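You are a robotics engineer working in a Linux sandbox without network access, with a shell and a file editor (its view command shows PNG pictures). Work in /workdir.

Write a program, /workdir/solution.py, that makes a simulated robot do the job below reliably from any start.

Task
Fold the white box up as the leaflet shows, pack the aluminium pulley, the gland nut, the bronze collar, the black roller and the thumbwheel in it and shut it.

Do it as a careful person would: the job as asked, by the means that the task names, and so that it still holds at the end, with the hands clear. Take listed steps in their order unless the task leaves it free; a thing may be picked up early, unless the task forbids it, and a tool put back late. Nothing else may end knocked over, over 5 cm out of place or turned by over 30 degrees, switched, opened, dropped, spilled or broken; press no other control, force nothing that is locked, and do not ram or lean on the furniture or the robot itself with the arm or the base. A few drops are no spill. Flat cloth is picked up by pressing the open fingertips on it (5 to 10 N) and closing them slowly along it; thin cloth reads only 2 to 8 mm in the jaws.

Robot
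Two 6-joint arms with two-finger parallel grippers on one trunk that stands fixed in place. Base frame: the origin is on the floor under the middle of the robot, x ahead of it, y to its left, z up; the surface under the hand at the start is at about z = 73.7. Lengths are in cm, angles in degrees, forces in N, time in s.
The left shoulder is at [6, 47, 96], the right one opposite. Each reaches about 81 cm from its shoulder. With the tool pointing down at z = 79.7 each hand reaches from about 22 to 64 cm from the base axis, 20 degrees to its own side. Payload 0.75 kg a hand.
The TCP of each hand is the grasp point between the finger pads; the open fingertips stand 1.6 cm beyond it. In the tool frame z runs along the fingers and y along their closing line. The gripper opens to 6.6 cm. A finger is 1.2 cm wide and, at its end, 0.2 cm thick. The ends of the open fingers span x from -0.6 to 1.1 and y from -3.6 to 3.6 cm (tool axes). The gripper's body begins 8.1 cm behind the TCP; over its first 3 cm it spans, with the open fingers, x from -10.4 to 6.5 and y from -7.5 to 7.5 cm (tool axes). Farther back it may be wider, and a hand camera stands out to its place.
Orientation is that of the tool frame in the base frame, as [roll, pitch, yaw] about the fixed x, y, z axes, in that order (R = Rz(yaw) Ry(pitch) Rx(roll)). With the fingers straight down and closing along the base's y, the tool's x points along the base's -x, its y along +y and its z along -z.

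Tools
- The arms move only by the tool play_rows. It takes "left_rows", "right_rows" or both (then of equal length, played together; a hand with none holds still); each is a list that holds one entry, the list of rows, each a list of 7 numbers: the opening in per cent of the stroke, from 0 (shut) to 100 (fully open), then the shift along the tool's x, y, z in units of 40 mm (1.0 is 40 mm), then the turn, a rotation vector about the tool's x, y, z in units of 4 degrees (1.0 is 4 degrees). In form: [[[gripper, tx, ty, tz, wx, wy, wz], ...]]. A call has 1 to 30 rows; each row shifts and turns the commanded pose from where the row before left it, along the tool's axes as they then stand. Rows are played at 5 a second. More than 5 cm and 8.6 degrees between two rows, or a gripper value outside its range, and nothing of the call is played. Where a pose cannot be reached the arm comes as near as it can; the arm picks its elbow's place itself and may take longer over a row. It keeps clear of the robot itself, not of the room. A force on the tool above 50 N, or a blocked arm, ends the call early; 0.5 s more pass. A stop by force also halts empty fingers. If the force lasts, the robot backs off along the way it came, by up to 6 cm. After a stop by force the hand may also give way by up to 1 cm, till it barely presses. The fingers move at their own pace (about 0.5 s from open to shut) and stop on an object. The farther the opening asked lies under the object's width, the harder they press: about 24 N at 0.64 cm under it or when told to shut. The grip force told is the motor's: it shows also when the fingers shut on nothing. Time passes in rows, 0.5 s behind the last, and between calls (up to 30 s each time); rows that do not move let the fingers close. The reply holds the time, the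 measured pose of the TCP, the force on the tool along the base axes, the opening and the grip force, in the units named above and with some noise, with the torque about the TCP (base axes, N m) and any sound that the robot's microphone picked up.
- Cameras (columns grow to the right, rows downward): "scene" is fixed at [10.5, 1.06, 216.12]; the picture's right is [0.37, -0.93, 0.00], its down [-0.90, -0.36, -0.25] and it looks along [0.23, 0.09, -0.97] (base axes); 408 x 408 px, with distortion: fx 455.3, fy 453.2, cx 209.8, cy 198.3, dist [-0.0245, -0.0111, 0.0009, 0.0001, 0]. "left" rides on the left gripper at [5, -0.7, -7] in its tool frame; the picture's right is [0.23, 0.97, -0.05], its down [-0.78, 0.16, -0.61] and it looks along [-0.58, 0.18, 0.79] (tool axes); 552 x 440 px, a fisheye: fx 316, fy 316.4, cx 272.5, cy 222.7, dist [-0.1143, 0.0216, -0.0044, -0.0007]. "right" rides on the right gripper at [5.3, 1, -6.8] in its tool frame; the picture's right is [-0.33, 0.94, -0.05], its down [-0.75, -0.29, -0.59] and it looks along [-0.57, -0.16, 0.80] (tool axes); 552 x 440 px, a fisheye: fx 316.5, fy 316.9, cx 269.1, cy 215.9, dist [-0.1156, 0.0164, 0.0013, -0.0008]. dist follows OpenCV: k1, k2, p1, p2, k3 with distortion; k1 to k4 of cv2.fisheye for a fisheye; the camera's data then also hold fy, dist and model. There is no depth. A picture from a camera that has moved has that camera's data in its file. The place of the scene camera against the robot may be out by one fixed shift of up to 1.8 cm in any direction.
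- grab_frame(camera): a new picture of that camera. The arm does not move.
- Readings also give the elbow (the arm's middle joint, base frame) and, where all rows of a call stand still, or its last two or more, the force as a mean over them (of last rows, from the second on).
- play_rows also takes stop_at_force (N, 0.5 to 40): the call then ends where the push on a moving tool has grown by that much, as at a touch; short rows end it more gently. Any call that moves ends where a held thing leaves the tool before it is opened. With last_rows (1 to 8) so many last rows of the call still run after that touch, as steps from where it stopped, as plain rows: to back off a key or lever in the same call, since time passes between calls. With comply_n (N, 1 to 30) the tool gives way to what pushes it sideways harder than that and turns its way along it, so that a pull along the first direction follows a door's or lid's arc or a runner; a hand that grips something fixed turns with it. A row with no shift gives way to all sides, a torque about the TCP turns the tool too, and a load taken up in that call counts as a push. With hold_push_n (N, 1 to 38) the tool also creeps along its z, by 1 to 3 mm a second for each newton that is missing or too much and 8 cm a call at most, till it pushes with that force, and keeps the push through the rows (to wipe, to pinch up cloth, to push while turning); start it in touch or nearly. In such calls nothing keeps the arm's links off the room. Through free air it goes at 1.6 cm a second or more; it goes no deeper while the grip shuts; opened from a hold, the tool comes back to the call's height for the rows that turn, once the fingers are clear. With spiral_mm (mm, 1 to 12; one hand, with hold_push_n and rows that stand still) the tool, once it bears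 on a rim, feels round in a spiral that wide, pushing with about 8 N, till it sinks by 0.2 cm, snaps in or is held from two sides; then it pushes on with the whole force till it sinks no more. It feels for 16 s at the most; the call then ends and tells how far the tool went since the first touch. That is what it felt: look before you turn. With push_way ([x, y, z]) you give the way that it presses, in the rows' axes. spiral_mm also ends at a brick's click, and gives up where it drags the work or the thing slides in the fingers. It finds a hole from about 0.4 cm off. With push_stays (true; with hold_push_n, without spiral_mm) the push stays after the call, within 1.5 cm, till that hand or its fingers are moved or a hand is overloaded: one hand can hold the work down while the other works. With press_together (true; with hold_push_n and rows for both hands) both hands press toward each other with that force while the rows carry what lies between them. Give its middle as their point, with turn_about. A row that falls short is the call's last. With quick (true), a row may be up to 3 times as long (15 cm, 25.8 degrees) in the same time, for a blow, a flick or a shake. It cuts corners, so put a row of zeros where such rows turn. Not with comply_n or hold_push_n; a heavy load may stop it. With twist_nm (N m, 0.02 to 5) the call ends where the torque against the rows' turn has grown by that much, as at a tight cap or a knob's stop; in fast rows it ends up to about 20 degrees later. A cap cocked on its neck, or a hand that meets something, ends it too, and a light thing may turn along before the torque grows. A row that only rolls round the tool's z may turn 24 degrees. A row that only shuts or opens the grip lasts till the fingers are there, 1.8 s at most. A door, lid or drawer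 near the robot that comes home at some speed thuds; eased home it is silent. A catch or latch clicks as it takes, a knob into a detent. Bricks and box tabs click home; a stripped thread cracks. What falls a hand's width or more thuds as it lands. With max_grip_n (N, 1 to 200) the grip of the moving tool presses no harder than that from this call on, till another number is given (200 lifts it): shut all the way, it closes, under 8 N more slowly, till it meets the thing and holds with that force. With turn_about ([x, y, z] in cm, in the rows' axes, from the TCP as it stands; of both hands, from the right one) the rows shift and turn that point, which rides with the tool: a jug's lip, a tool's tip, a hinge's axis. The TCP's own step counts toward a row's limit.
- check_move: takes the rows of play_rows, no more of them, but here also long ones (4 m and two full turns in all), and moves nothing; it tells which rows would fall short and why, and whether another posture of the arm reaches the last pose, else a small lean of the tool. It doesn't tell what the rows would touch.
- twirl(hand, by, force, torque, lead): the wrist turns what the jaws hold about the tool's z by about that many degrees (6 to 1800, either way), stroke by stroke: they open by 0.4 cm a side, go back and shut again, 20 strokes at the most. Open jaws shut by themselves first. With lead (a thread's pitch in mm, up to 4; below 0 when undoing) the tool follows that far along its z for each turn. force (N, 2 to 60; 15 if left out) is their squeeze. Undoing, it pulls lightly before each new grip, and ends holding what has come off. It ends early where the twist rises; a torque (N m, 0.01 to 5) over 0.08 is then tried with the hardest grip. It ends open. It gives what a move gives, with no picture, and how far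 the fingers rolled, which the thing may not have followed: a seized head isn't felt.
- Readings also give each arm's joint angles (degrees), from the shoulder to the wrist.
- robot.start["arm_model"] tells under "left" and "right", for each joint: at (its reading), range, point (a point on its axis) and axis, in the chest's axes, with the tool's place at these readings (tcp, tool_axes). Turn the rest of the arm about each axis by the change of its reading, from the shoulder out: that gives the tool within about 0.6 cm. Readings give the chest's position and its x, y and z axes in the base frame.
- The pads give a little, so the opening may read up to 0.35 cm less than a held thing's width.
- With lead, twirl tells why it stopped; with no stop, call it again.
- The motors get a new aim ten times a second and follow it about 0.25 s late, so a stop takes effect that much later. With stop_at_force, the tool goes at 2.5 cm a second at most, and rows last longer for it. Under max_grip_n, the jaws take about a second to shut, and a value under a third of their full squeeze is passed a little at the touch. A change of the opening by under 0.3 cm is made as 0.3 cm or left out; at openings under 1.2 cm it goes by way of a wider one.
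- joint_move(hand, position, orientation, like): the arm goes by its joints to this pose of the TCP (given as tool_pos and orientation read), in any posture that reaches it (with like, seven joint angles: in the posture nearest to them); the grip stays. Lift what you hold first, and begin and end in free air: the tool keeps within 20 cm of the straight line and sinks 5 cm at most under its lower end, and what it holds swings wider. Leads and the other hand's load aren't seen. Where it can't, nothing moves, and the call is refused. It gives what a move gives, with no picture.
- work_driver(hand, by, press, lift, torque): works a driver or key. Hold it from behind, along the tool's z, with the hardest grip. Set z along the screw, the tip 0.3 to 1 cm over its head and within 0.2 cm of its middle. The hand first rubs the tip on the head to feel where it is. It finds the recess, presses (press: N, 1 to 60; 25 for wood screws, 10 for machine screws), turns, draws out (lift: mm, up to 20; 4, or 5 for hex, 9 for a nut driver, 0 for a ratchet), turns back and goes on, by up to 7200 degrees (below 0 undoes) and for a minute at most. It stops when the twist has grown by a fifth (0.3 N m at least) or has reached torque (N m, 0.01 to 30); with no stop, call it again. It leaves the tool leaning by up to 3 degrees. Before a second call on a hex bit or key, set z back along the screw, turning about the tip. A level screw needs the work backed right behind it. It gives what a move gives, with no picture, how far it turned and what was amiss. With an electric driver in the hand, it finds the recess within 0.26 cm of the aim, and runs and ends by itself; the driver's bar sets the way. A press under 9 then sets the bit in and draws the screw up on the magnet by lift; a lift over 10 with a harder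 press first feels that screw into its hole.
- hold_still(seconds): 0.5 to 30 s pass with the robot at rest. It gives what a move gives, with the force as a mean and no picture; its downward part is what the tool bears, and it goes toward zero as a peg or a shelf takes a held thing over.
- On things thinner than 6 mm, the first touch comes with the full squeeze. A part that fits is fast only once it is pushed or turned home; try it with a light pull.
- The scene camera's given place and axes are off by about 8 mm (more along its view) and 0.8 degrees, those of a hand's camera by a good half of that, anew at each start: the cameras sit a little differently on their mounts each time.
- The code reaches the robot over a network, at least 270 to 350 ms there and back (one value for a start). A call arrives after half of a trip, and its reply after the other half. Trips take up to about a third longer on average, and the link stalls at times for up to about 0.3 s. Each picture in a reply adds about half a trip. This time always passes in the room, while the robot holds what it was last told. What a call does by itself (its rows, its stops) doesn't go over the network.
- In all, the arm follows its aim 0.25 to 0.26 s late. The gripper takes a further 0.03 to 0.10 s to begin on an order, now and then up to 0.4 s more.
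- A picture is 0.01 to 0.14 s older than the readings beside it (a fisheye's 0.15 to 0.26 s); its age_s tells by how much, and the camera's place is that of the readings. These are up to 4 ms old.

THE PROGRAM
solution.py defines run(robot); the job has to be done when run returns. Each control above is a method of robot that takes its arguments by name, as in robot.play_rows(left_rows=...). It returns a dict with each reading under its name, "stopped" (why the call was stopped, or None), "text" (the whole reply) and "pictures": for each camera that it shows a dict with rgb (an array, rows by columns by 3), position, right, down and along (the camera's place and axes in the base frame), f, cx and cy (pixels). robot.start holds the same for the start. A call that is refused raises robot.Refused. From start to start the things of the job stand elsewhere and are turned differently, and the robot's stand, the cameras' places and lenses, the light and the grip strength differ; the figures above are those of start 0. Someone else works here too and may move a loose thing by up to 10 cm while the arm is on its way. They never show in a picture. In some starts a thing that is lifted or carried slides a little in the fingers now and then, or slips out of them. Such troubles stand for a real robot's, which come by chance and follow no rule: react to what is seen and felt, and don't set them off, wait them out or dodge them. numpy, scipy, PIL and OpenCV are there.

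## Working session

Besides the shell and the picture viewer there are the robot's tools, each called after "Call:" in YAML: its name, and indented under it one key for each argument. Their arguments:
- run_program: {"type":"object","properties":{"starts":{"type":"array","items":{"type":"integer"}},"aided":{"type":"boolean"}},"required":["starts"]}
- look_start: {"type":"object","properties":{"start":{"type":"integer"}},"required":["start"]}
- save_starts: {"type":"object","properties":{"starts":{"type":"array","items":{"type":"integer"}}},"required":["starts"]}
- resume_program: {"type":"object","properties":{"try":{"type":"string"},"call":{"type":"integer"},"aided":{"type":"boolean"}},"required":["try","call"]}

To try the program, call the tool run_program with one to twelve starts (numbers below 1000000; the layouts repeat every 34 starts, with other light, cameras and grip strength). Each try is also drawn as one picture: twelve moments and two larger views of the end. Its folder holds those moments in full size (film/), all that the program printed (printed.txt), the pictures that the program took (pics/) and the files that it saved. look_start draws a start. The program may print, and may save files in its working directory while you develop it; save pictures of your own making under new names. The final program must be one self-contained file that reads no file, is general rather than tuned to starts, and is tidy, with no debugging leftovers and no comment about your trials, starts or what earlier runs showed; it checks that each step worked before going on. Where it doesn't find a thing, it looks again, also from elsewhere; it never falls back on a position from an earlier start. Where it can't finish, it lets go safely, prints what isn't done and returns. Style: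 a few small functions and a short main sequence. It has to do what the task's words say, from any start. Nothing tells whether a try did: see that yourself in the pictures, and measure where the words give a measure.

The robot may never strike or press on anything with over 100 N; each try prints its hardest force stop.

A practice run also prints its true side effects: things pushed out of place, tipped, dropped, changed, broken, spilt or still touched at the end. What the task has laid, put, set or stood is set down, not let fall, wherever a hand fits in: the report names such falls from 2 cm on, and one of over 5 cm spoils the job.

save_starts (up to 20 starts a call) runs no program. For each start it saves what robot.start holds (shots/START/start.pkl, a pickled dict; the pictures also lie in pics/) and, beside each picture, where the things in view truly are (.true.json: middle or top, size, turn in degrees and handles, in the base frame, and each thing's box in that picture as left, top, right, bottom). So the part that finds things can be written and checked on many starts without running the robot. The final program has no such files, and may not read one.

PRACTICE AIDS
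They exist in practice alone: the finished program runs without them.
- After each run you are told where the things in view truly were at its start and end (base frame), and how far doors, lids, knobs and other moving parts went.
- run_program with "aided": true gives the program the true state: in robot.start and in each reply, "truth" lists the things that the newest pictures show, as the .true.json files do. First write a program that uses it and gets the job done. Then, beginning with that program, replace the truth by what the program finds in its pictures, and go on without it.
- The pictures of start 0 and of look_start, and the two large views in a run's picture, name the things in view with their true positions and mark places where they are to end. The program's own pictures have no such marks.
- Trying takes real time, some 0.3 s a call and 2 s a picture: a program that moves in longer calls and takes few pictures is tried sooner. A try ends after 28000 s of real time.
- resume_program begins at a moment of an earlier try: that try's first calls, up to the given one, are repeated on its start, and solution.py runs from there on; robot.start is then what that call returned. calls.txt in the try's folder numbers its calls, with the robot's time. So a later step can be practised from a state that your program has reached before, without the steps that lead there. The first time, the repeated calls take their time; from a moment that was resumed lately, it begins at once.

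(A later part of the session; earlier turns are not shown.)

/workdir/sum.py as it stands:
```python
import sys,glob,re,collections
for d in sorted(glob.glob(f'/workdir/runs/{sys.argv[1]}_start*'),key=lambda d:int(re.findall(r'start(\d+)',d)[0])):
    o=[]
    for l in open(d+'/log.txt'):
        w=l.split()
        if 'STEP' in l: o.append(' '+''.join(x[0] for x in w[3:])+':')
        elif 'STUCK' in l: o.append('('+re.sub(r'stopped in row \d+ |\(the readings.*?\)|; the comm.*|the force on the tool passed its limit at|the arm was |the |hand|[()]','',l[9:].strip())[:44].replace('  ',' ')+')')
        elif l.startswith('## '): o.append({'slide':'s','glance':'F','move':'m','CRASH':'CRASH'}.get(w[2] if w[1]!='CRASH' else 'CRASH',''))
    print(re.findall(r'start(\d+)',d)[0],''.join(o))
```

```bash
cd /workdir && python sum.py 063 2>&1 | head -100; cat src/5fold.py
```

```text
124  fs:mmsF ns:smF nfe:F nbe:sF fbe:sF ffe:sF fw:sF bw:sF fw:F nw:F f:sFs P:m N:m C:m R:m T:m l:sF
125  fs:msF ns:sF nfe:sF nbe:msF fbe:sF ffe:sF fw:F(left : 50 N )F bw:sF fw:F nw:F f:sFs P:m N:m C:m R:m T:m l:F
126  fs:mmsF ns:sF nfe:F nbe:F fbe:sF ffe:sF fw:F bw:sF fw:sF nw:F f:sFs P:m N:m C:m R:m T:m l:sF
127  fs:mmsF ns:msF(near side has not come up)F nfe:F nbe:F fbe:sF ffe:sF fw:F(tabs of inner wall have not clicked home)F bw:sF fw:F nw:F f:sFs P:m N:m C:m R:m T:m l:sF
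128  fs:mmmssssF ns:sF nfe:F nbe:F fbe:sF ffe:sF fw:F bw:sF fw:F nw:sF f:F P:m N:m C:m R:m T:m l:sF
129  fs:mmsF ns:msF nfe:F nbe:F fbe:sF ffe:sF fw:F bw:sF fw:F nw:F f:Fs P:m N:m C:m R:m T:m l:F
130  fs:mms(left arm finds no way to [20.4 27.8 83.6])s(left arm finds no way to [20.5 27.8 83.6])s(left arm finds no way to [20.3 27.8 83.6])s(left arm finds no way to [20.5 27.8 83.6])s(left arm finds no way to [20.5 27.8 83.6])
131  fs:msF ns:sF nfe:F nbe:msF fbe:sF ffe:sF fw:F(tabs of inner wall have not clicked home)F bw:sF fw:F(left : blocked)F nw:ssF f:Fs P:m N:m C:m R:m T:m l:F
132  fs:msF ns:sF nfe:F nbe:sF fbe:sF ffe:sF fw:F bw:sF fw:sF nw:F f:sFms P:m N:m C:m R:m T:m l:F
133  fs:mmmssF ns:sF nfe:F nbe:F fbe:sF ffe:msF fw:F bw:sF(right holds nothing)F fw:F nw:F f:sFs P:m N:m C:m R:m T:m l:sF
134  fs:mmmsF ns:sF nfe:F nbe:F fbe:sF ffe:sF fw:F bw:sF fw:sF nw:F f:sFs P:m N:m C:m R:m T:m l:sF
135  fs:mmF ns:msF nfe:F nbe:F fbe:msF ffe:sF fw:F bw:sF fw:F nw:F f:sFs P:m N:mm C:m R:m T:m l:sF


# ---- Folding ----

CREASE_MOMENT = 1.5
WALL_TOP = np.array([0, -8.15, 5.1])


def at_rest(angle):
    """Where a crease comes to rest after it was folded this far."""
    return max(0.0, 0.59 * (angle - 11.5))


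def against_holder(job, hand, path):
    """One hand follows a path while the other pushes back; the box goes where the holding hand goes."""
    holder = job.hands.arm[OTHER[hand]]
    before = holder.pose()[0]
    pushes = [to['push'] * [0.8, 0.8, 0] for to in path]
    job.hands.play({hand: path, holder.hand: [dict(push=holder.push * Z - p / max(1, np.linalg.norm(p) / 13)) for p in pushes]})
    job.box.middle[:2] += (holder.pose()[0] - before)[:2]


class Arc:
    """The way of one fingertip round a crease that lies on the table."""

    def __init__(self, box, hand, name, along, reach, lean, tilt=0, depth=1.1, slant=0):
        self.box, self.hand, self.reach, self.lean, self.tilt, self.depth = box, hand, reach, lean, tilt, depth
        _, crease, self.out, outline = PANELS[name]
        self.side = toward_box(box, hand) if self.out[0] else X
        self.hinge = np.array([*crease, 0]) + along * np.abs(self.side)
        self.moment, self.slant = CREASE_MOMENT * np.ptp(np.array(outline) @ self.side[:2]), slant * self.side

    def radial(self, angle):
        return self.out * cosd(angle) + Z * sind(angle)

    def at(self, angle, beyond=0.0, up=0.0, push=0 * Z):
        z = -cosd(self.tilt) * self.radial(90 - self.lean) + sind(self.tilt) * self.side
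        point = self.hinge + (self.reach + beyond) * self.radial(angle) + up * Z
        return waypoint(self.box, point, z, -self.side, finger=self.out, push=push)

    def behind(self, angle, force=0.0):
        """The fingertip on the panel's outer face, pushing it round."""
        under = np.interp(angle, [0, 50], [0.3 + 0.2 * self.depth, self.depth])
        return self.at(angle, -under, push=force * self.radial(angle + 90))

    def on_edge(self, angle, force, lift, beyond=0.0):
        """The fingertip pressed square against the panel's cut edge."""
        return self.at(angle, beyond, -0.12, lift * self.radial(angle + 90) - force * (self.radial(angle) + self.slant))

    def onto_edge(self, force):
        """Down to the table just off the flat panel, and in against its edge."""
        return [self.at(0, 0.5, 9), self.at(0, 0.5, 0.3), self.on_edge(0, 0, -5, 0.5), self.on_edge(0, 3, -2.5, 0.2),
                self.on_edge(0, force, -2.5)]

    def outline(self, angle, force=0):
        return [self.at(0, 0.5, 10), self.on_edge(0, force, 0, 1.3)] + [self.behind(a) for a in np.linspace(0, angle, 4)[1:]]


def grips(box):
    """Ways to take hold of the box: by an upright side or, while it is flat, by two opposite edges between both hands."""
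    def pinch(hand, side, tilt):
        way = toward_box(box, hand)
        return {hand: [waypoint(box, [*PANELS[side][1], z] - 4 * way, leaning(way, tilt), -way, grip)
                       for z, grip in [(12, 100)] + [(3, 100)] * 3 + [(3, 0)] * 3]}

    def squeeze(x, front, back, tilt):
        ends = Arc(box, box.front_hand, 'front wall', x, front, 12, tilt), Arc(box, box.lid_hand, 'back wall', x, back, 12, tilt)
        return {arc.hand: arc.onto_edge(7) + [arc.at(0, 0, 0.4, -6 * arc.out)] for arc in ends}
    hands = [box.front_hand] if box.fold['lid'] > 5 else [box.front_hand, box.lid_hand]
    sides = [side for side in ('near side', 'far side') if box.fold[side] > 70]
    return ([pinch(hand, side, tilt) for tilt in (15, 33, 45) for hand in hands for side in sides]
            or [squeeze(*edges, tilt) for edges in ((0, 10.7, 24.65), (13.4, 5.55, 5.4), (-13.4, 5.55, 5.4)) for tilt in (0, 20)])


def slide_box(job, place):
    """Slide the box to a place, or as far toward it as any grip has room."""
    def rooms(way):
        return np.minimum.accumulate([np.min([job.room(*work) for work in paths.items()], initial=2) for paths in way])
    boxes = [job.box.moved(p) for p in np.linspace(job.box.place(), place, 6)]
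    way = max(zip(*map(grips, boxes)), key=lambda way: (np.sum(rooms(way) > 0), rooms(way)[-1]))
    log('   grip room', rooms(way), list(way[0]))  # dev
    way = way[:max(2, np.sum(rooms(way) > 0))]
    for hand, path in way[0].items():
        job.hands.go(hand, path[0])
    job.hands.play(way[0])
    job.hands.play({hand: [paths[hand][-1] for paths in way] for hand in way[0]}, step=1)
    job.box = boxes[len(way) - 1]
    job.hands.play({hand: path[::-1] for hand, path in way[-1].items()})


def lift_edge(job, arc, force, top):
    """Press a pad against a flat panel's edge and carry the edge up until the crease has taken a set."""
    arm, lift = job.hands.arm[arc.hand], 0.8 * arc.moment / arc.reach
    against_holder(job, arc.hand, arc.onto_edge(0)[:3])
    arc.hinge[2] += np.clip(arm.pose()[0][2] - arm.goal[0][2], -0.5, 0.1)
    against_holder(job, arc.hand, arc.onto_edge(0.55 * force)[3:])
    against_holder(job, arc.hand, [arc.on_edge(0, force, -2.5)])
    against_holder(job, arc.hand, [arc.on_edge(a, force, lift * min(a / 10, 1)) for a in np.linspace(0, top, 10)]
                   + [arc.at(top, 0.2), arc.at(top, 1.3), arc.at(top / 2, 1.3)])


def push_round(job, hand, pose, angles, force):
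    """Follow pose(angle, force) through the angles, adding force wherever the fingertip lags."""
    arm, most = job.hands.arm[hand], 2 * force + 12
    for i, (a, b) in enumerate(zip(angles + angles[-1:] * 4, angles[1:] + angles[-1:] * 4)):
        against_holder(job, hand, [pose(t, force) for t in np.linspace(a, b, int((b - a) / 8) + 2)[1:]])
        way = pose(b, 1)['push']
        lag = (pose(b, 0)['tip'] - arm.pose()[0]) @ way
        if i >= len(angles) - 2 and lag < 0.3:
            break
        force = np.clip(force + 0.9 * lag / arm.give(way), 0, most)
    return force


def fold_over(job, arc, angle):
    """Get under a raised edge, fold the panel over by an angle and keep it there a moment."""
    low, rest = 15 / arc.reach, at_rest(angle)
    job.hands.play({arc.hand: [arc.at(low, 1.3), arc.behind(low)]})
    angles = [*np.linspace(low, 0.85 * angle, 5), angle]
    force = push_round(job, arc.hand, arc.behind, angles, arc.moment / (arc.reach - arc.depth))
    back = rest - 60 / arc.reach
    path = [arc.behind(a, force * max(0, a - rest) / (angle - rest)) for a in [angle] * 10 + [*np.linspace(angle, back, 9)]]
    against_holder(job, arc.hand, path + [arc.at(back, 1.5), arc.at(back, 1.5, 4)])
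    return force


def side_arc(box, name):
    return Arc(box, box.front_hand, name, along=-3, reach=5.12, lean=12, tilt=32 if name == 'far side' else 16)


def side_path(box, name):
    return side_arc(box, name).outline(162, 18)


def raise_side(job, name, attempt):
    arc = side_arc(job.box, name)
    if job.box.fold[name] < 35:
        lift_edge(job, arc, 18 + 2.5 * attempt, 42)
    if fold_over(job, arc, 162) < 6:
        raise Stuck(f'the {name} has not come up')


def on_panel(box, name, point, z, x, grip, fold):
    """A waypoint, given in the flat blank's axes, that rides on a panel."""
    p, z, x = box.at(box.folded(name, np.array(point) + np.array([0 * X, z, x]), **fold))
    return dict(tip=p, R=frame(z - p, x - p), grip=grip, push=0 * Z)


def roll_path(at, first, top, rest, pause):
    """Shut the fingers on a panel, roll it round its crease, keep it there a while and let it go at rest."""
    path = [at(first, 0) | dict(pause=0.6)] + [at(a, 0) for a in np.linspace(first, top, 12)[1:]]
    path += [at(top, 0) | dict(pause=pause)] + [at(a, 0) for a in np.linspace(top, rest, 6)[1:]]
    return path + [at(rest, 50) | dict(pause=0.4), at(rest, 50, 6.5)]


def ear_path(box, name):
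    side, (x, _), out, _ = PANELS[name]
    s, now = np.sign(x), box.fold[name]

    def at(angle, grip, up=0.0):
        return on_panel(box, name, (13.5 + up) * s * X + 11.6 * out, -s * X, s * out, grip, {name: angle, side: 88.5})
    first = max(now, 0)
    bent = first + 0.6 * (now - first)
    take = [to | dict(R=at(first, 0)['R']) for to in (at(bent, 100, 7), at(bent, 100), at((bent + first) / 2, 60))]
    return take + roll_path(at, first, 163, 86, 0)


def front_arcs(box):
    return Arc(box, box.front_hand, 'wall top', 0, 5.6, 20), Arc(box, box.front_hand, 'front wall', 0, 10.4, 35, depth=2.8)


def roll_pose(box, angle, force):
    """The inner finger on the inner wall, at an angle from the upright round the place where the wall's top will be."""
    radius = np.interp(angle, [-115, -90, -65, -35, 0, 105, 132, 152], [6.6, 3.9, 2.3, 1.5, 1.3, 1.3, 2.85, 4.85])
    way = np.interp(angle, [-115, -65, 0, 56, 73, 132, 152], [35, 75, 105, 153, 188, 202, 220])
    z = leaning(Y, np.interp(angle, [90, 150], [35, 0]))
    push = -force * leaning(-Y, way)
    push[1] = min(push[1], 4.5 + 0.15 * push[2])
    return waypoint(box, WALL_TOP - radius * leaning(-Y, angle), z, -X, 55, finger=Y, push=push)


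def latch_pose(box, z, grip, force=0.0, down=0.0):
    """The fingers astride the double wall."""
    return waypoint(box, [0, -7.8, z], -Z, -X, grip, push=-force * Y - down * Z)


def front_path(box, _):
    top, wall = front_arcs(box)
    return top.outline(50) + wall.outline(90) + [roll_pose(box, a, 0) for a in (-115, 0, 105, 152)] + [latch_pose(box, 9, 100)]


def roll_wall_top(job):
    """Work the fingertip round the wall's narrow top, with more force where it makes little headway. Tells if it got round."""
    box, hand = job.box, job.box.front_hand
    push_round(job, hand, functools.partial(roll_pose, box), [-115, 0], 5)
    force, angle = 8, -90
    for _ in range(18):
        tip, R = job.hands.arm[hand].pose()
        _, y, z = box.local(tip + 1.8 * R[:, 1] * np.sign(R[:, 1] @ box.axes() @ Y)) - WALL_TOP
        before, angle = angle, np.degrees(np.arctan2(y, z))
        too_straight = angle < np.interp(force, [12, 15, 34], [-90, 12, 35])
        if too_straight or angle > (90 if force < 20 else 105):
            break
        force = min(force + 3.5 * (angle - before < 10), 34)
        against_holder(job, hand, [roll_pose(box, angle + 8, force)])
    return angle > 86


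def bend_wall_top(job):
    """With a longer lever, put a first bend into a front wall that has come up all in one piece."""
    def pose(angle, force):
        return waypoint(box, WALL_TOP - 4 * leaning(-Y, angle), leaning(Y, 35), -X, 100, Y, -force * leaning(-Y, angle + 90))
    box, hand = job.box, job.box.front_hand
    against_holder(job, hand, [roll_pose(box, -70, 0), pose(-40, 0), pose(-10, 0)])
    push_round(job, hand, pose, [-10, 20, 50, 85], 5)
    against_holder(job, hand, [pose(angle, 0) for angle in range(70, -91, -20)] + [roll_pose(box, -115, 0)])


def stand_front_wall(job, attempt):
    """Raise the front wall till the inner wall hangs over the ears, with the inner finger on it."""
    box, hand = job.box, job.box.front_hand
    top, wall = front_arcs(box)
    if sum(box.fold[name] for name in FRONT) > 120:
        outer = Arc(box, hand, 'front wall', 0, 5.1, 35, depth=1.6)
        job.hands.play({hand: [outer.at(15, 5, 9), outer.at(15, 5), outer.behind(35)]})
        force = push_round(job, hand, outer.behind, [35, 65, 86], 2)
        job.hands.play({hand: [waypoint(box, [0, -8.4, 3.5], leaning(Y, 35), -X, g, -Y, force * Y) for g in (85, 70, 55, 55)]})
        return
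    if box.fold['front wall'] < 25:
        lift_edge(job, top, 20 + attempt, 50)
        fold_over(job, wall, 90)
    first, away = roll_pose(box, -115, 0), box.axes() @ -Y
    job.hands.play({hand: [dict(first, tip=first['tip'] + 4.5 * away + up * Z) for up in (9, 0)] + [first]})
    if not roll_wall_top(job):
        bend_wall_top(job)
        if not roll_wall_top(job):
            raise Stuck('the inner wall does not go over the ears')


def latch_inner_wall(job):
    """Squeeze and push the inner wall's foot along the floor; then, with the grip eased, draw its tabs down into their slots."""
    box, hand = job.box, job.box.front_hand
    arm = job.hands.arm[hand]
    for force in (8, 16, 22, 25, 25, 25):
        against_holder(job, hand, [latch_pose(box, 1.4, 0, force, -0.2 * force)] * 5)
        if arm.width < 0.4:
            raise Stuck('the front wall has not come up')
        if arm.width < 1:
            break
    against_holder(job, hand, [latch_pose(box, 1.4, 0, 14)] + [latch_pose(box, 1.4, 19, 14, 3)] * 4)
    for z, force, down in ((1.1, 14, 9), (0.8, 13, 10), (0.5, 10, 9)):
        against_holder(job, hand, [latch_pose(box, z, 19, force, down)] * 3)
    against_holder(job, hand, [latch_pose(box, 0.5, 19), *[latch_pose(box, 0.6, 100)] * 4, latch_pose(box, 9, 100)])


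def close_front(job, _, attempt):
    clicks = job.hands.clicks
    if clicks and job.box.fold['front wall'] > 78:
        return
    stand_front_wall(job, attempt)
    push_round(job, job.box.front_hand, functools.partial(roll_pose, job.box), [115, 132, 141, 146, 150], 11)
    latch_inner_wall(job)
    if job.hands.clicks == clicks:
        raise Stuck('the tabs of the inner wall have not clicked home')


def flap_pose(box, wall, lid, flap, grip=0, back=0.0, inside=0.0):
    return on_panel(box, 'flap', [0, 30.4 + back, inside], -Y, -X, grip, {'back wall': wall, 'lid': lid, 'flap': flap})


def lid_arc(box):
    """The lid is lifted by the slanting end of a wing, since its flap would buckle."""
    return Arc(box, box.lid_hand, 'lid', 12.2, 13.86, 25, slant=0.34)


def back_wall_path(box):
    """Get under the flap's raised edge, lift the lid, take it by the flap and pull the back wall up with it."""
    arc = Arc(box, box.lid_hand, 'lid', 0, 19.54, 25)
    path = [arc.at(0, 1.3, 16), arc.at(1.5, 1.3)]
    path += [arc.at(a, np.interp(a, [1.5, 8, 25, 55], [-0.5, -1.4, -1.5, -2.4])) for a in (1.5, 8, 16, 25, 35, 45, 55, 65)]
    path += [flap_pose(box, 0, 65, 8, g, inside=0.031 * g) for g in (100, 80, 60, 40, 20)]
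    path += [flap_pose(box, 0, 65, 8) | dict(pause=0.6)]
    up = [flap_pose(box, b, np.interp(b, [0, 70], [65, 16]), 0) for b in np.linspace(10, 86, 8)]
    path += [to | dict(push=-7 * to['R'][:, 2]) for to in up]
    path += [path[-1] | dict(pause=4)] + [flap_pose(box, b, 18, 0) for b in (70, 54)]
    return path + [flap_pose(box, 54, 18, 0, 70) | dict(pause=0.6), flap_pose(box, 54, 18, 0, 70, 6)]


def lid_path(box, _):
    return lid_arc(box).outline(60) + back_wall_path(box)


def raise_lid(job, _, attempt):
    arc = lid_arc(job.box)
    if job.box.folded('flap', 32.8 * Y)[2] < 6:
        lift_edge(job, arc, 13 + 2 * attempt, 60)
    job.hands.follow(arc.hand, [arc.at(0, 7, 16)] + back_wall_path(job.box))


def wing_path(box, name):
    out, now = PANELS[name][2], max(box.fold[name], 0)

    def at(angle, grip, up=0.0):
        return on_panel(box, name, 13 * out + (25.3 + up) * Y, -Y * cosd(27) - out * sind(27), -out, grip, {name: angle})
    wide = 100 if now < 45 else 60
    return [at(now, wide, 6), at(now, wide)] + roll_path(at, now, 158, 88, 5)


def flap_path(box, name):
    """The lid is dipped toward the end of the roll, to give the wrist room."""
    wall, lid, now, rest = box.fold['back wall'], box.fold['lid'], max(box.fold[name], 0), 73

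    def at(angle, grip, back=0.0):
        return flap_pose(box, np.interp(angle, [rest, 130], [wall, 10]), np.interp(angle, [rest, 130], [lid, 8]), angle, grip, back)
    return [at(now, 100, 7), at(now, 100)] + roll_path(at, now, 130, rest, 6)


def wrench_pose(box, lid, force=0.0):
    """The lower finger on the back wall, the upper one on the lid, which is folded by an angle."""
    low = np.array([0, 8.3, 4.0])
    way, out = -Y * sind(lid) + Z * cosd(lid), Y * cosd(lid) + Z * sind(lid)
    start = np.array([0, 8.15, 5.11]) + 0.15 * out - low
    across = unit(start + way * (np.sqrt(6.6 ** 2 - (start @ out) ** 2) - start @ way))
    return waypoint(box, low + 3.3 * across, np.cross(X, across), -X, push=-force * out)


def front_pose(box, y, z, force=0.0):
    """The leading corners of both fingertips at a place before the box."""
    return waypoint(box, [0, y - 0.49, z - 0.85], leaning(Y, 60), -Y, push=force * Y)


def tuck_pose(box, lid, flap, force=0.0):
    _, y, z = box.folded('flap', np.array([0, 30.8, -0.15]), **{'back wall': 90, 'lid': lid, 'flap': flap})
    return front_pose(box, y, z, force)


def stop_path(box, _):
    return [front_pose(box, -12, 12), front_pose(box, -11, 4.3), front_pose(box, -8.3, 4.3)]


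def sweep_path(box, _):
    """In under the lid from behind, which stands it and the back wall up, and on round the lid's crease."""
    path = [waypoint(box, [0, y, z], -Y * cosd(a) - Z * sind(a), -X, g) for y, z, a, g in
            ((33, 18, 25, 0), (33, 7.5, 12, 0), (20, 8, 12, 0), (14, 8.5, 16, 0), (11, 8, 20, 40), (9.5, 7, 22, 100))]
    return path + [wrench_pose(box, 35, 3), wrench_pose(box, 90)]


def shut_lid(job, name, _):
    hands, box = job.hands, job.box
    back, front = box.lid_hand, box.front_hand
    hands.follow(back, sweep_path(box, name)[:-1])
    force = push_round(job, back, functools.partial(wrench_pose, box), [35, 50, 64], 4)
    hands.play({front: [front_pose(box, -12, 4.3), front_pose(box, -12, 9), tuck_pose(box, 64, 50)]})
    for lid, flap, push in ((64, 75, 0), (64, 95, 3), (64, 112, 6), (71, 106, 5), (78, 99, 4), (78, 99, 4)):
        hands.play({back: [wrench_pose(box, lid, force)], front: [tuck_pose(box, lid, flap, push)]}, step=0.5)
    hands.play({back: [wrench_pose(box, 83, force + 2)]})
    hands.play({front: [front_pose(box, -11, 7)]})
    home = wrench_pose(box, 90, 10)
    hands.play({back: [wrench_pose(box, 90, force), home, dict(tip=home['tip'] + box.axes() @ (0.8 * Y))]}, wait=20)
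    hands.let_go(back)


# A step of the leaflet. The hand at the lid's end (or else the front's) goes to the start of path(box, name) and does
# work(job, name, attempt), or just follows the path, while the other one has followed hold(box, hand). The folds then
# come to rest as in result.
Step = namedtuple('Step', 'name at_lid hold path work result')


def pressing(x, y):
    return functools.partial(hold_path, spot=(x, y))


FRONT = ('front wall', 'wall top', 'inner wall')
FOLDS = [
    *[Step(f'{end} side', False, pressing(x, -2.5), side_path, raise_side,
           {f'{end} side': 90, f'{end} front ear': -40, f'{end} back ear': -40}) for end, x in (('far', -5), ('near', 5))],
    *[Step(ear, 'back' in ear, pressing(0, -16 if 'back' in ear else 16), ear_path, None, {ear: 85})
      for ear in ('near front ear', 'near back ear', 'far back ear', 'far front ear')],
    Step('front wall', False, pressing(0, 5), front_path, close_front, dict.fromkeys(FRONT, 90)),
    Step('back wall', True, pressing(0, -2.5), lid_path, raise_lid, {'back wall': 35, 'lid': 22}),
    *[Step(wing, True, pressing(0, -2.5), wing_path, None, {wing: 90}) for wing in ('far wing', 'near wing')],
    Step('flap', True, pressing(0, -2.5), flap_path, None, {'flap': 75}),
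]
SHUT = Step('lid', True, stop_path, sweep_path, shut_lid, {'back wall': 89, 'lid': 92})


def worker(step, box):
    return box.lid_hand if step.at_lid else box.front_hand


def step_paths(step, box):
    hand = worker(step, box)
    return {hand: step.path(box, step.name), OTHER[hand]: step.hold(box, OTHER[hand])[1:]}
```

```bash
cd /workdir; cat src/1arm.py
```

```text
"""Fold the white mailer box up, pack the five parts in it and shut it.

The hands' cameras find the flat blank, the leaflet and the parts, and the blank's outline calibrates both arms. For each fold
one hand holds the card down while the other works; the box is first slid, and parts are set aside, till both hands have room.
Lengths are in cm, forces in N, and angles in degrees except for joint angles and yaws, which are in radians.
"""
import contextlib
import copy
import functools
from collections import namedtuple

import cv2
import numpy as np
from scipy.optimize import least_squares
from scipy.spatial import ConvexHull
from scipy.spatial.distance import cdist
from scipy.spatial.transform import Rotation as Rot

# ---- The arms ----

X, Y, Z = np.eye(3)
SIDE = {'left': 1.0, 'right': -1.0}
OTHER = {'left': 'right', 'right': 'left'}
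SHOULDER = {hand: np.array([6, 47 * s, 96]) for hand, s in SIDE.items()}
UPPER_ARM, FOREARM, WRIST_TO_TCP = np.array([5.955, 0.0, 30.0]), 30.0, 19.97
TIP = np.array([0.27, 0.0, 1.58])
TOOL_AXES = np.array([[0, 0, 1.0], [0, 1, 0], [-1, 0, 0]])
JOINT_RANGE = np.radians([[-170, 170], [-100, 67], [20, 174], [-170, 170], [8, 122], [-171, 171]])
STIFFNESS = np.array([80.0, 350, 280, 65, 120, 20])
FRICTION = np.radians([0.25, 0.2, 0.45, 0.08, 0.15, 0.3])
LOAD_FRICTION = np.radians([0, 0.072, 0, 0, 0, 0])
# A joint that is asked for more than this counts as blocked.
MOST_TORQUE = STIFFNESS * np.radians(6.6)
# Balls (middle in tool axes from the fingertips, radius) that cover the open gripper and its cameras.
HAND = np.array([(x, s * y, z, r) for x, y, z, r in [(0, 3.4, -0.5, 0.5), (-0.1, 3.8, -2, 0.9), (-0.3, 4.2, -4, 1.3),
                                                     (-0.5, 5.2, -8, 2.2), (0, 5.4, -11.2, 2.2)] for s in (1, -1)]
                + [(4.8, 0, -9.2, 1.8), (-8, 0, -11.8, 3), (-4, 0, -13.5, 3), (0, 0, -15, 4), (0, 0, -21.5, 4.5)])


def unit(v):
    return np.asarray(v, float) / np.linalg.norm(v)


def sind(a):
    return np.sin(np.radians(a))


def cosd(a):
    return np.cos(np.radians(a))


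def turn(axis, angle):
    """Rotation matrix about a unit axis by an angle in radians."""
    k = np.array([[0, -axis[2], axis[1]], [axis[2], 0, -axis[0]], [-axis[1], axis[0], 0]])
    return np.eye(3) + np.sin(angle) * k + (1 - np.cos(angle)) * k @ k


def rotvec(R):
    return Rot.from_matrix(R).as_rotvec()


def rotmat(v):
    return Rot.from_rotvec(v).as_matrix()


def frame(z, x):
    """Tool orientation with the fingers along z and the camera's side toward x."""
    z = unit(z)
    x = unit(x - z * np.dot(x, z))
    return np.column_stack([x, np.cross(z, x), z])


def chain(hand, q):
    """Joint axes, points on them, fingertip position and tool orientation."""
    s = -SIDE[hand]
    waist = turn(Z, s * q[0])
    shoulder = SHOULDER[hand]
    elbow = shoulder + waist @ turn(Y, q[1]) @ UPPER_ARM
    fore = waist @ turn(Y, q[1] + q[2] - np.pi / 2) @ turn(X, s * q[3])
    wrist = elbow + fore[:, 0] * FOREARM
    R = fore @ turn(Y, q[4]) @ turn(X, s * q[5]) @ TOOL_AXES
    axes = np.array([s * Z, waist[:, 1], waist[:, 1], s * fore[:, 0], fore[:, 1], s * R[:, 2]])
    return axes, np.array([shoulder, shoulder, elbow, wrist, wrist, wrist]), wrist + R @ (WRIST_TO_TCP * Z + TIP), R


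def wrist_from_shoulder(hand, tip, R):
    return tip - R @ (WRIST_TO_TCP * Z + TIP) - SHOULDER[hand]


def solve_joints(hand, tip, R):
    """Joint angles that put the fingertips at a pose, or point the stretched arm at it."""
    s, w = -SIDE[hand], wrist_from_shoulder(hand, tip, R)
    upper, bend = np.linalg.norm(UPPER_ARM), np.arctan2(UPPER_ARM[0], UPPER_ARM[2])
    d = np.clip(np.linalg.norm(w), 1, upper + FOREARM - 0.01)
    lift = np.arccos((upper ** 2 + d ** 2 - FOREARM ** 2) / (2 * upper * d))
    elbow = np.pi - np.arccos((upper ** 2 + FOREARM ** 2 - d ** 2) / (2 * upper * FOREARM))
    arm = [s * np.arctan2(w[1], w[0]), np.arccos(unit(w)[2]) - lift - bend, elbow + bend]
    M = (turn(Z, s * arm[0]) @ turn(Y, arm[1] + arm[2] - np.pi / 2)).T @ R @ TOOL_AXES.T
    return np.array(arm + [s * np.arctan2(M[1, 0], -M[2, 0]), np.arccos(np.clip(M[0, 0], -1, 1)),
                           s * np.arctan2(M[0, 1], M[0, 2])])


def gravity_torque(hand, q):
    axes, points, tip, R = chain(hand, q)
    shoulder, elbow, wrist = points[1:4]
    torque = np.zeros(6)
    for joints, mass, place in ((2, 0.79, 0.31 * shoulder + 0.69 * elbow), (3, 0.73, 0.38 * elbow + 0.62 * wrist),
                                (6, 0.72, tip + R @ [-1.9, 0, -12.0])):
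        torque[:joints] += np.sum(axes * np.cross(place - points, -0.0981 * mass * Z), axis=1)[:joints]
    return torque


def balls(path):
    return np.concatenate([to['tip'] + HAND[:, :3] @ to['R'].T for to in path]), np.tile(HAND[:, 3], len(path))


def gap(these, those):
    """The least distance between two sets of balls."""
    return (cdist(these[0], those[0]) - np.reshape(these[1], (-1, 1)) - those[1]).min()


class Arm:
    """One arm: its readings, its commanded pose and its calibration."""

    def __init__(self, hand, reading):
        self.hand = hand
        self.adjust(np.zeros(11))
        self.lean, self.push, self.grip = np.zeros(6), np.zeros(3), 100.0
        self.read(reading)
        self.command = chain(hand, self.q)[2:]
        self.aim = self.q.copy()
        self.goal = self.pose()

    def adjust(self, errors):
        """Set the joints' offsets and the base's tilt and shift, each in units of its usual size."""
        self.offset = errors[:6] * np.radians([0.6, 0.5, 0.5, 2.5, 2, 2.5])
        self.tilt = rotmat(np.radians([*errors[6:8], 0]) * 0.25)
        self.shift = errors[8:] * 0.3 + SHOULDER[self.hand] - self.tilt @ SHOULDER[self.hand]

    def read(self, reading):
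        h = self.hand
        q = np.radians(np.delete(reading[h + '_joint angles'], 2))
        seen = Rot.from_euler('xyz', reading[h + '_orientation'], degrees=True).as_matrix()
        axes, points, tip, R = chain(h, q)
        A = np.vstack([np.cross(axes, tip - points).T * 0.06, axes.T, np.eye(6)])
        b = np.r_[(reading[h + '_tool_pos'] + seen @ TIP - tip) * 0.06, rotvec(seen @ R.T), np.zeros(6)]
        self.q = q + np.linalg.lstsq(A, b, rcond=None)[0]
        self.width, self.force = reading[h + '_width'], np.array(reading[h + '_ft_force'])

    def pose(self, q=None):
        tip, R = chain(self.hand, (self.q if q is None else q) + self.offset)[2:]
        return self.tilt @ tip + self.shift, self.tilt @ R

    def ideal(self, tip, R, **_):
        return self.hand, (tip - self.shift) @ self.tilt, self.tilt.T @ R

    def joints_for(self, tip, R):
        q = solve_joints(*self.ideal(tip, R)) - self.offset
        if np.any(q < JOINT_RANGE[:, 0]) or np.any(q > JOINT_RANGE[:, 1]):
            raise Stuck(f'the {self.hand} hand cannot reach {np.round(tip, 1)}')
        return q

    def slack(self, path):
        """How much reach, joint travel and waist torque is left along a path, in cm (4 degrees or 0.2 N m count as one)."""
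        q = np.unwrap([solve_joints(*self.ideal(**to)) - self.offset for to in path], axis=0)
        q -= 2 * np.pi * np.round(q.mean(axis=0) / (2 * np.pi))
        reach = max(np.linalg.norm(wrist_from_shoulder(*self.ideal(**to))) for to in path)
        travel = np.minimum(q.min(axis=0) - JOINT_RANGE[:, 0], JOINT_RANGE[:, 1] - q.max(axis=0))
        twist = max(abs(np.cross(to['tip'] - SHOULDER[self.hand], to.get('push', Z))[2]) for to in path) / 100
        return np.r_[59.3 - reach, np.degrees(travel) / 4, (MOST_TORQUE[0] - twist) / 0.2]

    def give(self, way):
        """How far the tips yield along a direction, in cm for each newton."""
        axes, points, tip, _ = chain(self.hand, self.q)
        return np.sum((np.cross(axes, tip - points) @ way) ** 2 / STIFFNESS) / 100

    def rows_to(self, tip, R, grip, push):
        """Rows that bring the true fingertips to a pose, allowing for sag, friction and a wanted push."""
        q = self.joints_for(tip, R)
        self.lean = np.clip(self.lean + (q - self.aim) / np.radians(0.06), -1, 1)
        self.aim, self.goal, self.grip, self.push = q, (tip, R), grip, push
        axes, points = chain(self.hand, q)[:2]
        weight, torque = gravity_torque(self.hand, q), np.cross(axes, tip - points) @ push / 100
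        q = q + (torque / max(1, *np.abs(torque) / MOST_TORQUE) - weight) / STIFFNESS
        q = q + self.lean * (FRICTION + LOAD_FRICTION * np.abs(weight))
        (p0, R0), (p1, R1) = self.command, chain(self.hand, q)[2:]
        self.command = p1, R1
        shift, spin = p1 - R1 @ TIP - p0 + R0 @ TIP, rotvec(R0.T @ R1)
        n = int(max(np.linalg.norm(shift) / 4.8, np.linalg.norm(spin) / np.radians(8.4))) + 1
        return [[float(v) for v in (grip, *(shift @ R0 @ rotmat(spin * i / n) / n / 4), *(np.degrees(spin) / n / 4))]
                for i in range(n)]


class Stuck(Exception):
    """A step cannot be carried out."""


class Unseen(Stuck):
    """A thing shows in none of the pictures."""


class Hands:
    """Both arms. free_air(points) tells how far some points are from everything but the hands."""

    def __init__(self, robot, free_air):
        self.robot, self.free_air = robot, free_air
        self.arm = {h: Arm(h, robot.start) for h in SIDE}
        self.reply, self.clicks = robot.start, 0

    def take(self, reply):
        self.reply = reply
        self.clicks += str(reply.get('heard')).count('click')
        for arm in self.arm.values():
            arm.read(reply)
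        dev_reply(self, reply)  # dev
        if reply['stopped']:
            raise Stuck(reply['stopped'])

    def crowding(self, hand, start, end):
        """How close a swing between two sets of joint angles comes to anything, and how far it sinks, summed along it."""
        arm, (tip, R) = self.arm[hand], self.arm[OTHER[hand]].goal
        path = [dict(zip(('tip', 'R'), arm.pose(q))) for q in np.linspace(start, end, int(10 * np.abs(end - start).max()) + 2)]
        (points, radii), other = balls(path), balls([dict(tip=tip, R=R)])
        gaps = np.minimum(self.free_air(points), (cdist(points, other[0]) - other[1]).min(axis=1)) - radii
        heights = np.array([to['tip'][2] for to in path])
        gaps = np.minimum(gaps.reshape(len(path), -1).min(axis=1), heights - min(heights[[0, -1]]) + 6)
        return np.maximum(2.5 - gaps, 0).sum()

    def swing(self, hand, aim):
        arm = self.arm[hand]
        q = aim - gravity_torque(hand, aim) / STIFFNESS
        tip, R = chain(hand, q)[2:]
        for _ in range(4):
            with contextlib.suppress(self.robot.Refused):
                reply = self.robot.joint_move(hand=hand, position=(tip - R @ TIP).tolist(),
                                              orientation=Rot.from_matrix(R).as_euler('xyz', degrees=True).tolist(),
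                                              like=np.insert(np.degrees(q), 2, 0).tolist())
                arm.lean = np.sign(aim - arm.aim)
                arm.command, arm.aim, arm.goal, arm.push = (tip, R), aim, arm.pose(aim), 0 * Z
                return self.take(reply)
        raise Stuck(f'the {hand} arm finds no way to {np.round(tip, 1)}')

    def go(self, hand, to):
        """Swing by the joints through free air to a waypoint, with the shoulder raised on the way where that is needed."""
        start, end = self.arm[hand].q, self.arm[hand].joints_for(to['tip'], to['R'])
        ways = [[end]] + [[start + t * (end - start) - [0, lift, 0, 0, 0, 0] for t in stops] + [end]
                          for lift in (0.2, 0.45) for stops in ([0.5], [0], [1], [0, 1])]

        def cost(way):
            return sum(3 + self.crowding(hand, a, b) for a, b in zip([start] + way, way))
        dev_way(hand, to, ways, cost)  # dev
        for aim in ways[0] if cost(ways[0]) < 6 else min(ways, key=cost):
            self.swing(hand, aim)

    def park(self, hand):
        rest = np.array([28, 44 * SIDE[hand], 104.0])
        if not np.allclose(self.arm[hand].goal[0], rest):
            self.go(hand, dict(tip=rest, R=frame(-Z, -X)))

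    def play(self, paths, step=2.5, wait=0):
        """Run each hand through its waypoints (dicts of tip, R, grip, push), both hands in step."""
        rows = {h: [] for h in paths}
        for points in zip(*paths.values()):
            legs, n = {}, 1
            for h, to in zip(paths, points):
                arm = self.arm[h]
                p, R = arm.goal
                shift, spin = to.get('tip', p) - p, rotvec(R.T @ to.get('R', R))
                legs[h] = p, shift, R, spin, to.get('grip', arm.grip), arm.push, to.get('push', arm.push) - arm.push
                n = max(n, np.linalg.norm(shift) / step, np.linalg.norm(spin) / np.radians(7), np.linalg.norm(legs[h][-1]) / 4)
            for t in np.linspace(0, 1, int(np.ceil(n)) + 1)[1:]:
                for h, (p, shift, R, spin, grip, push, more) in legs.items():
                    rows[h] += self.arm[h].rows_to(p + t * shift, R @ rotmat(t * spin), grip, push + t * more)
                for h in rows:
                    rows[h] += [[rows[h][-1][0]] + [0.0] * 6] * (max(map(len, rows.values())) - len(rows[h]))
        for h in rows:
            rows[h] += [[rows[h][-1][0]] + [0.0] * 6] * wait
        for i in range(0, max(map(len, rows.values())), 30):
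            self.take(self.robot.play_rows(**{h + '_rows': [rows[h][i:i + 30]] for h in rows}))

    def move(self, hand, step=2.5, wait=0, **to):
        self.play({hand: [to]}, step, wait)

    def follow(self, hand, path, step=1.5):
        """Play a path. A waypoint may name a pause in seconds; shut fingers have to hold something then."""
        ends = sorted({i + 1 for i, to in enumerate(path) if 'pause' in to} | {len(path)})
        for start, end in zip([0] + ends, ends):
            last = path[end - 1]
            self.play({hand: path[start:end]}, step, wait=round(5 * last.get('pause', 0)))
            if 'pause' in last and last['grip'] == 0 and self.arm[hand].width < 0.1:
                raise Stuck(f'the {hand} hand holds nothing')

    def run_path(self, hand, path, step=2.5):
        self.go(hand, path[0])
        self.follow(hand, path, step)

    def open(self, hand):
        """Open the fingers and let the arm come to rest."""
        self.arm[hand].grip = 100
        self.take(self.robot.play_rows(**{hand + '_rows': [[[100] + [0] * 6] * 3]}))

    def let_go(self, *which):
        tips = {hand: self.arm[hand].pose()[0] for hand in which}
        self.play({hand: [dict(push=0 * Z, tip=tip), dict(tip=tip + 10 * Z)] for hand, tip in tips.items()})

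    def retreat(self):
        """Open both hands where they are, draw them back and park them."""
        for hand, arm in sorted(self.arm.items(), key=lambda item: -item[1].push[2]):
            tip, R = arm.pose()
            if tip[2] < 100:
                with contextlib.suppress(Stuck):
                    if arm.width < 3:
                        self.open(hand)
                for way in (4 * Z + 2 * unit(SHOULDER[hand] - tip) - 5 * R[:, 2], 8 * Z, 8 * Z + 4 * unit(tip - SHOULDER[hand])):
                    with contextlib.suppress(Stuck):
                        self.go(hand, dict(tip=tip + way, R=R))
                        break
            with contextlib.suppress(Stuck):
                self.park(hand)
```

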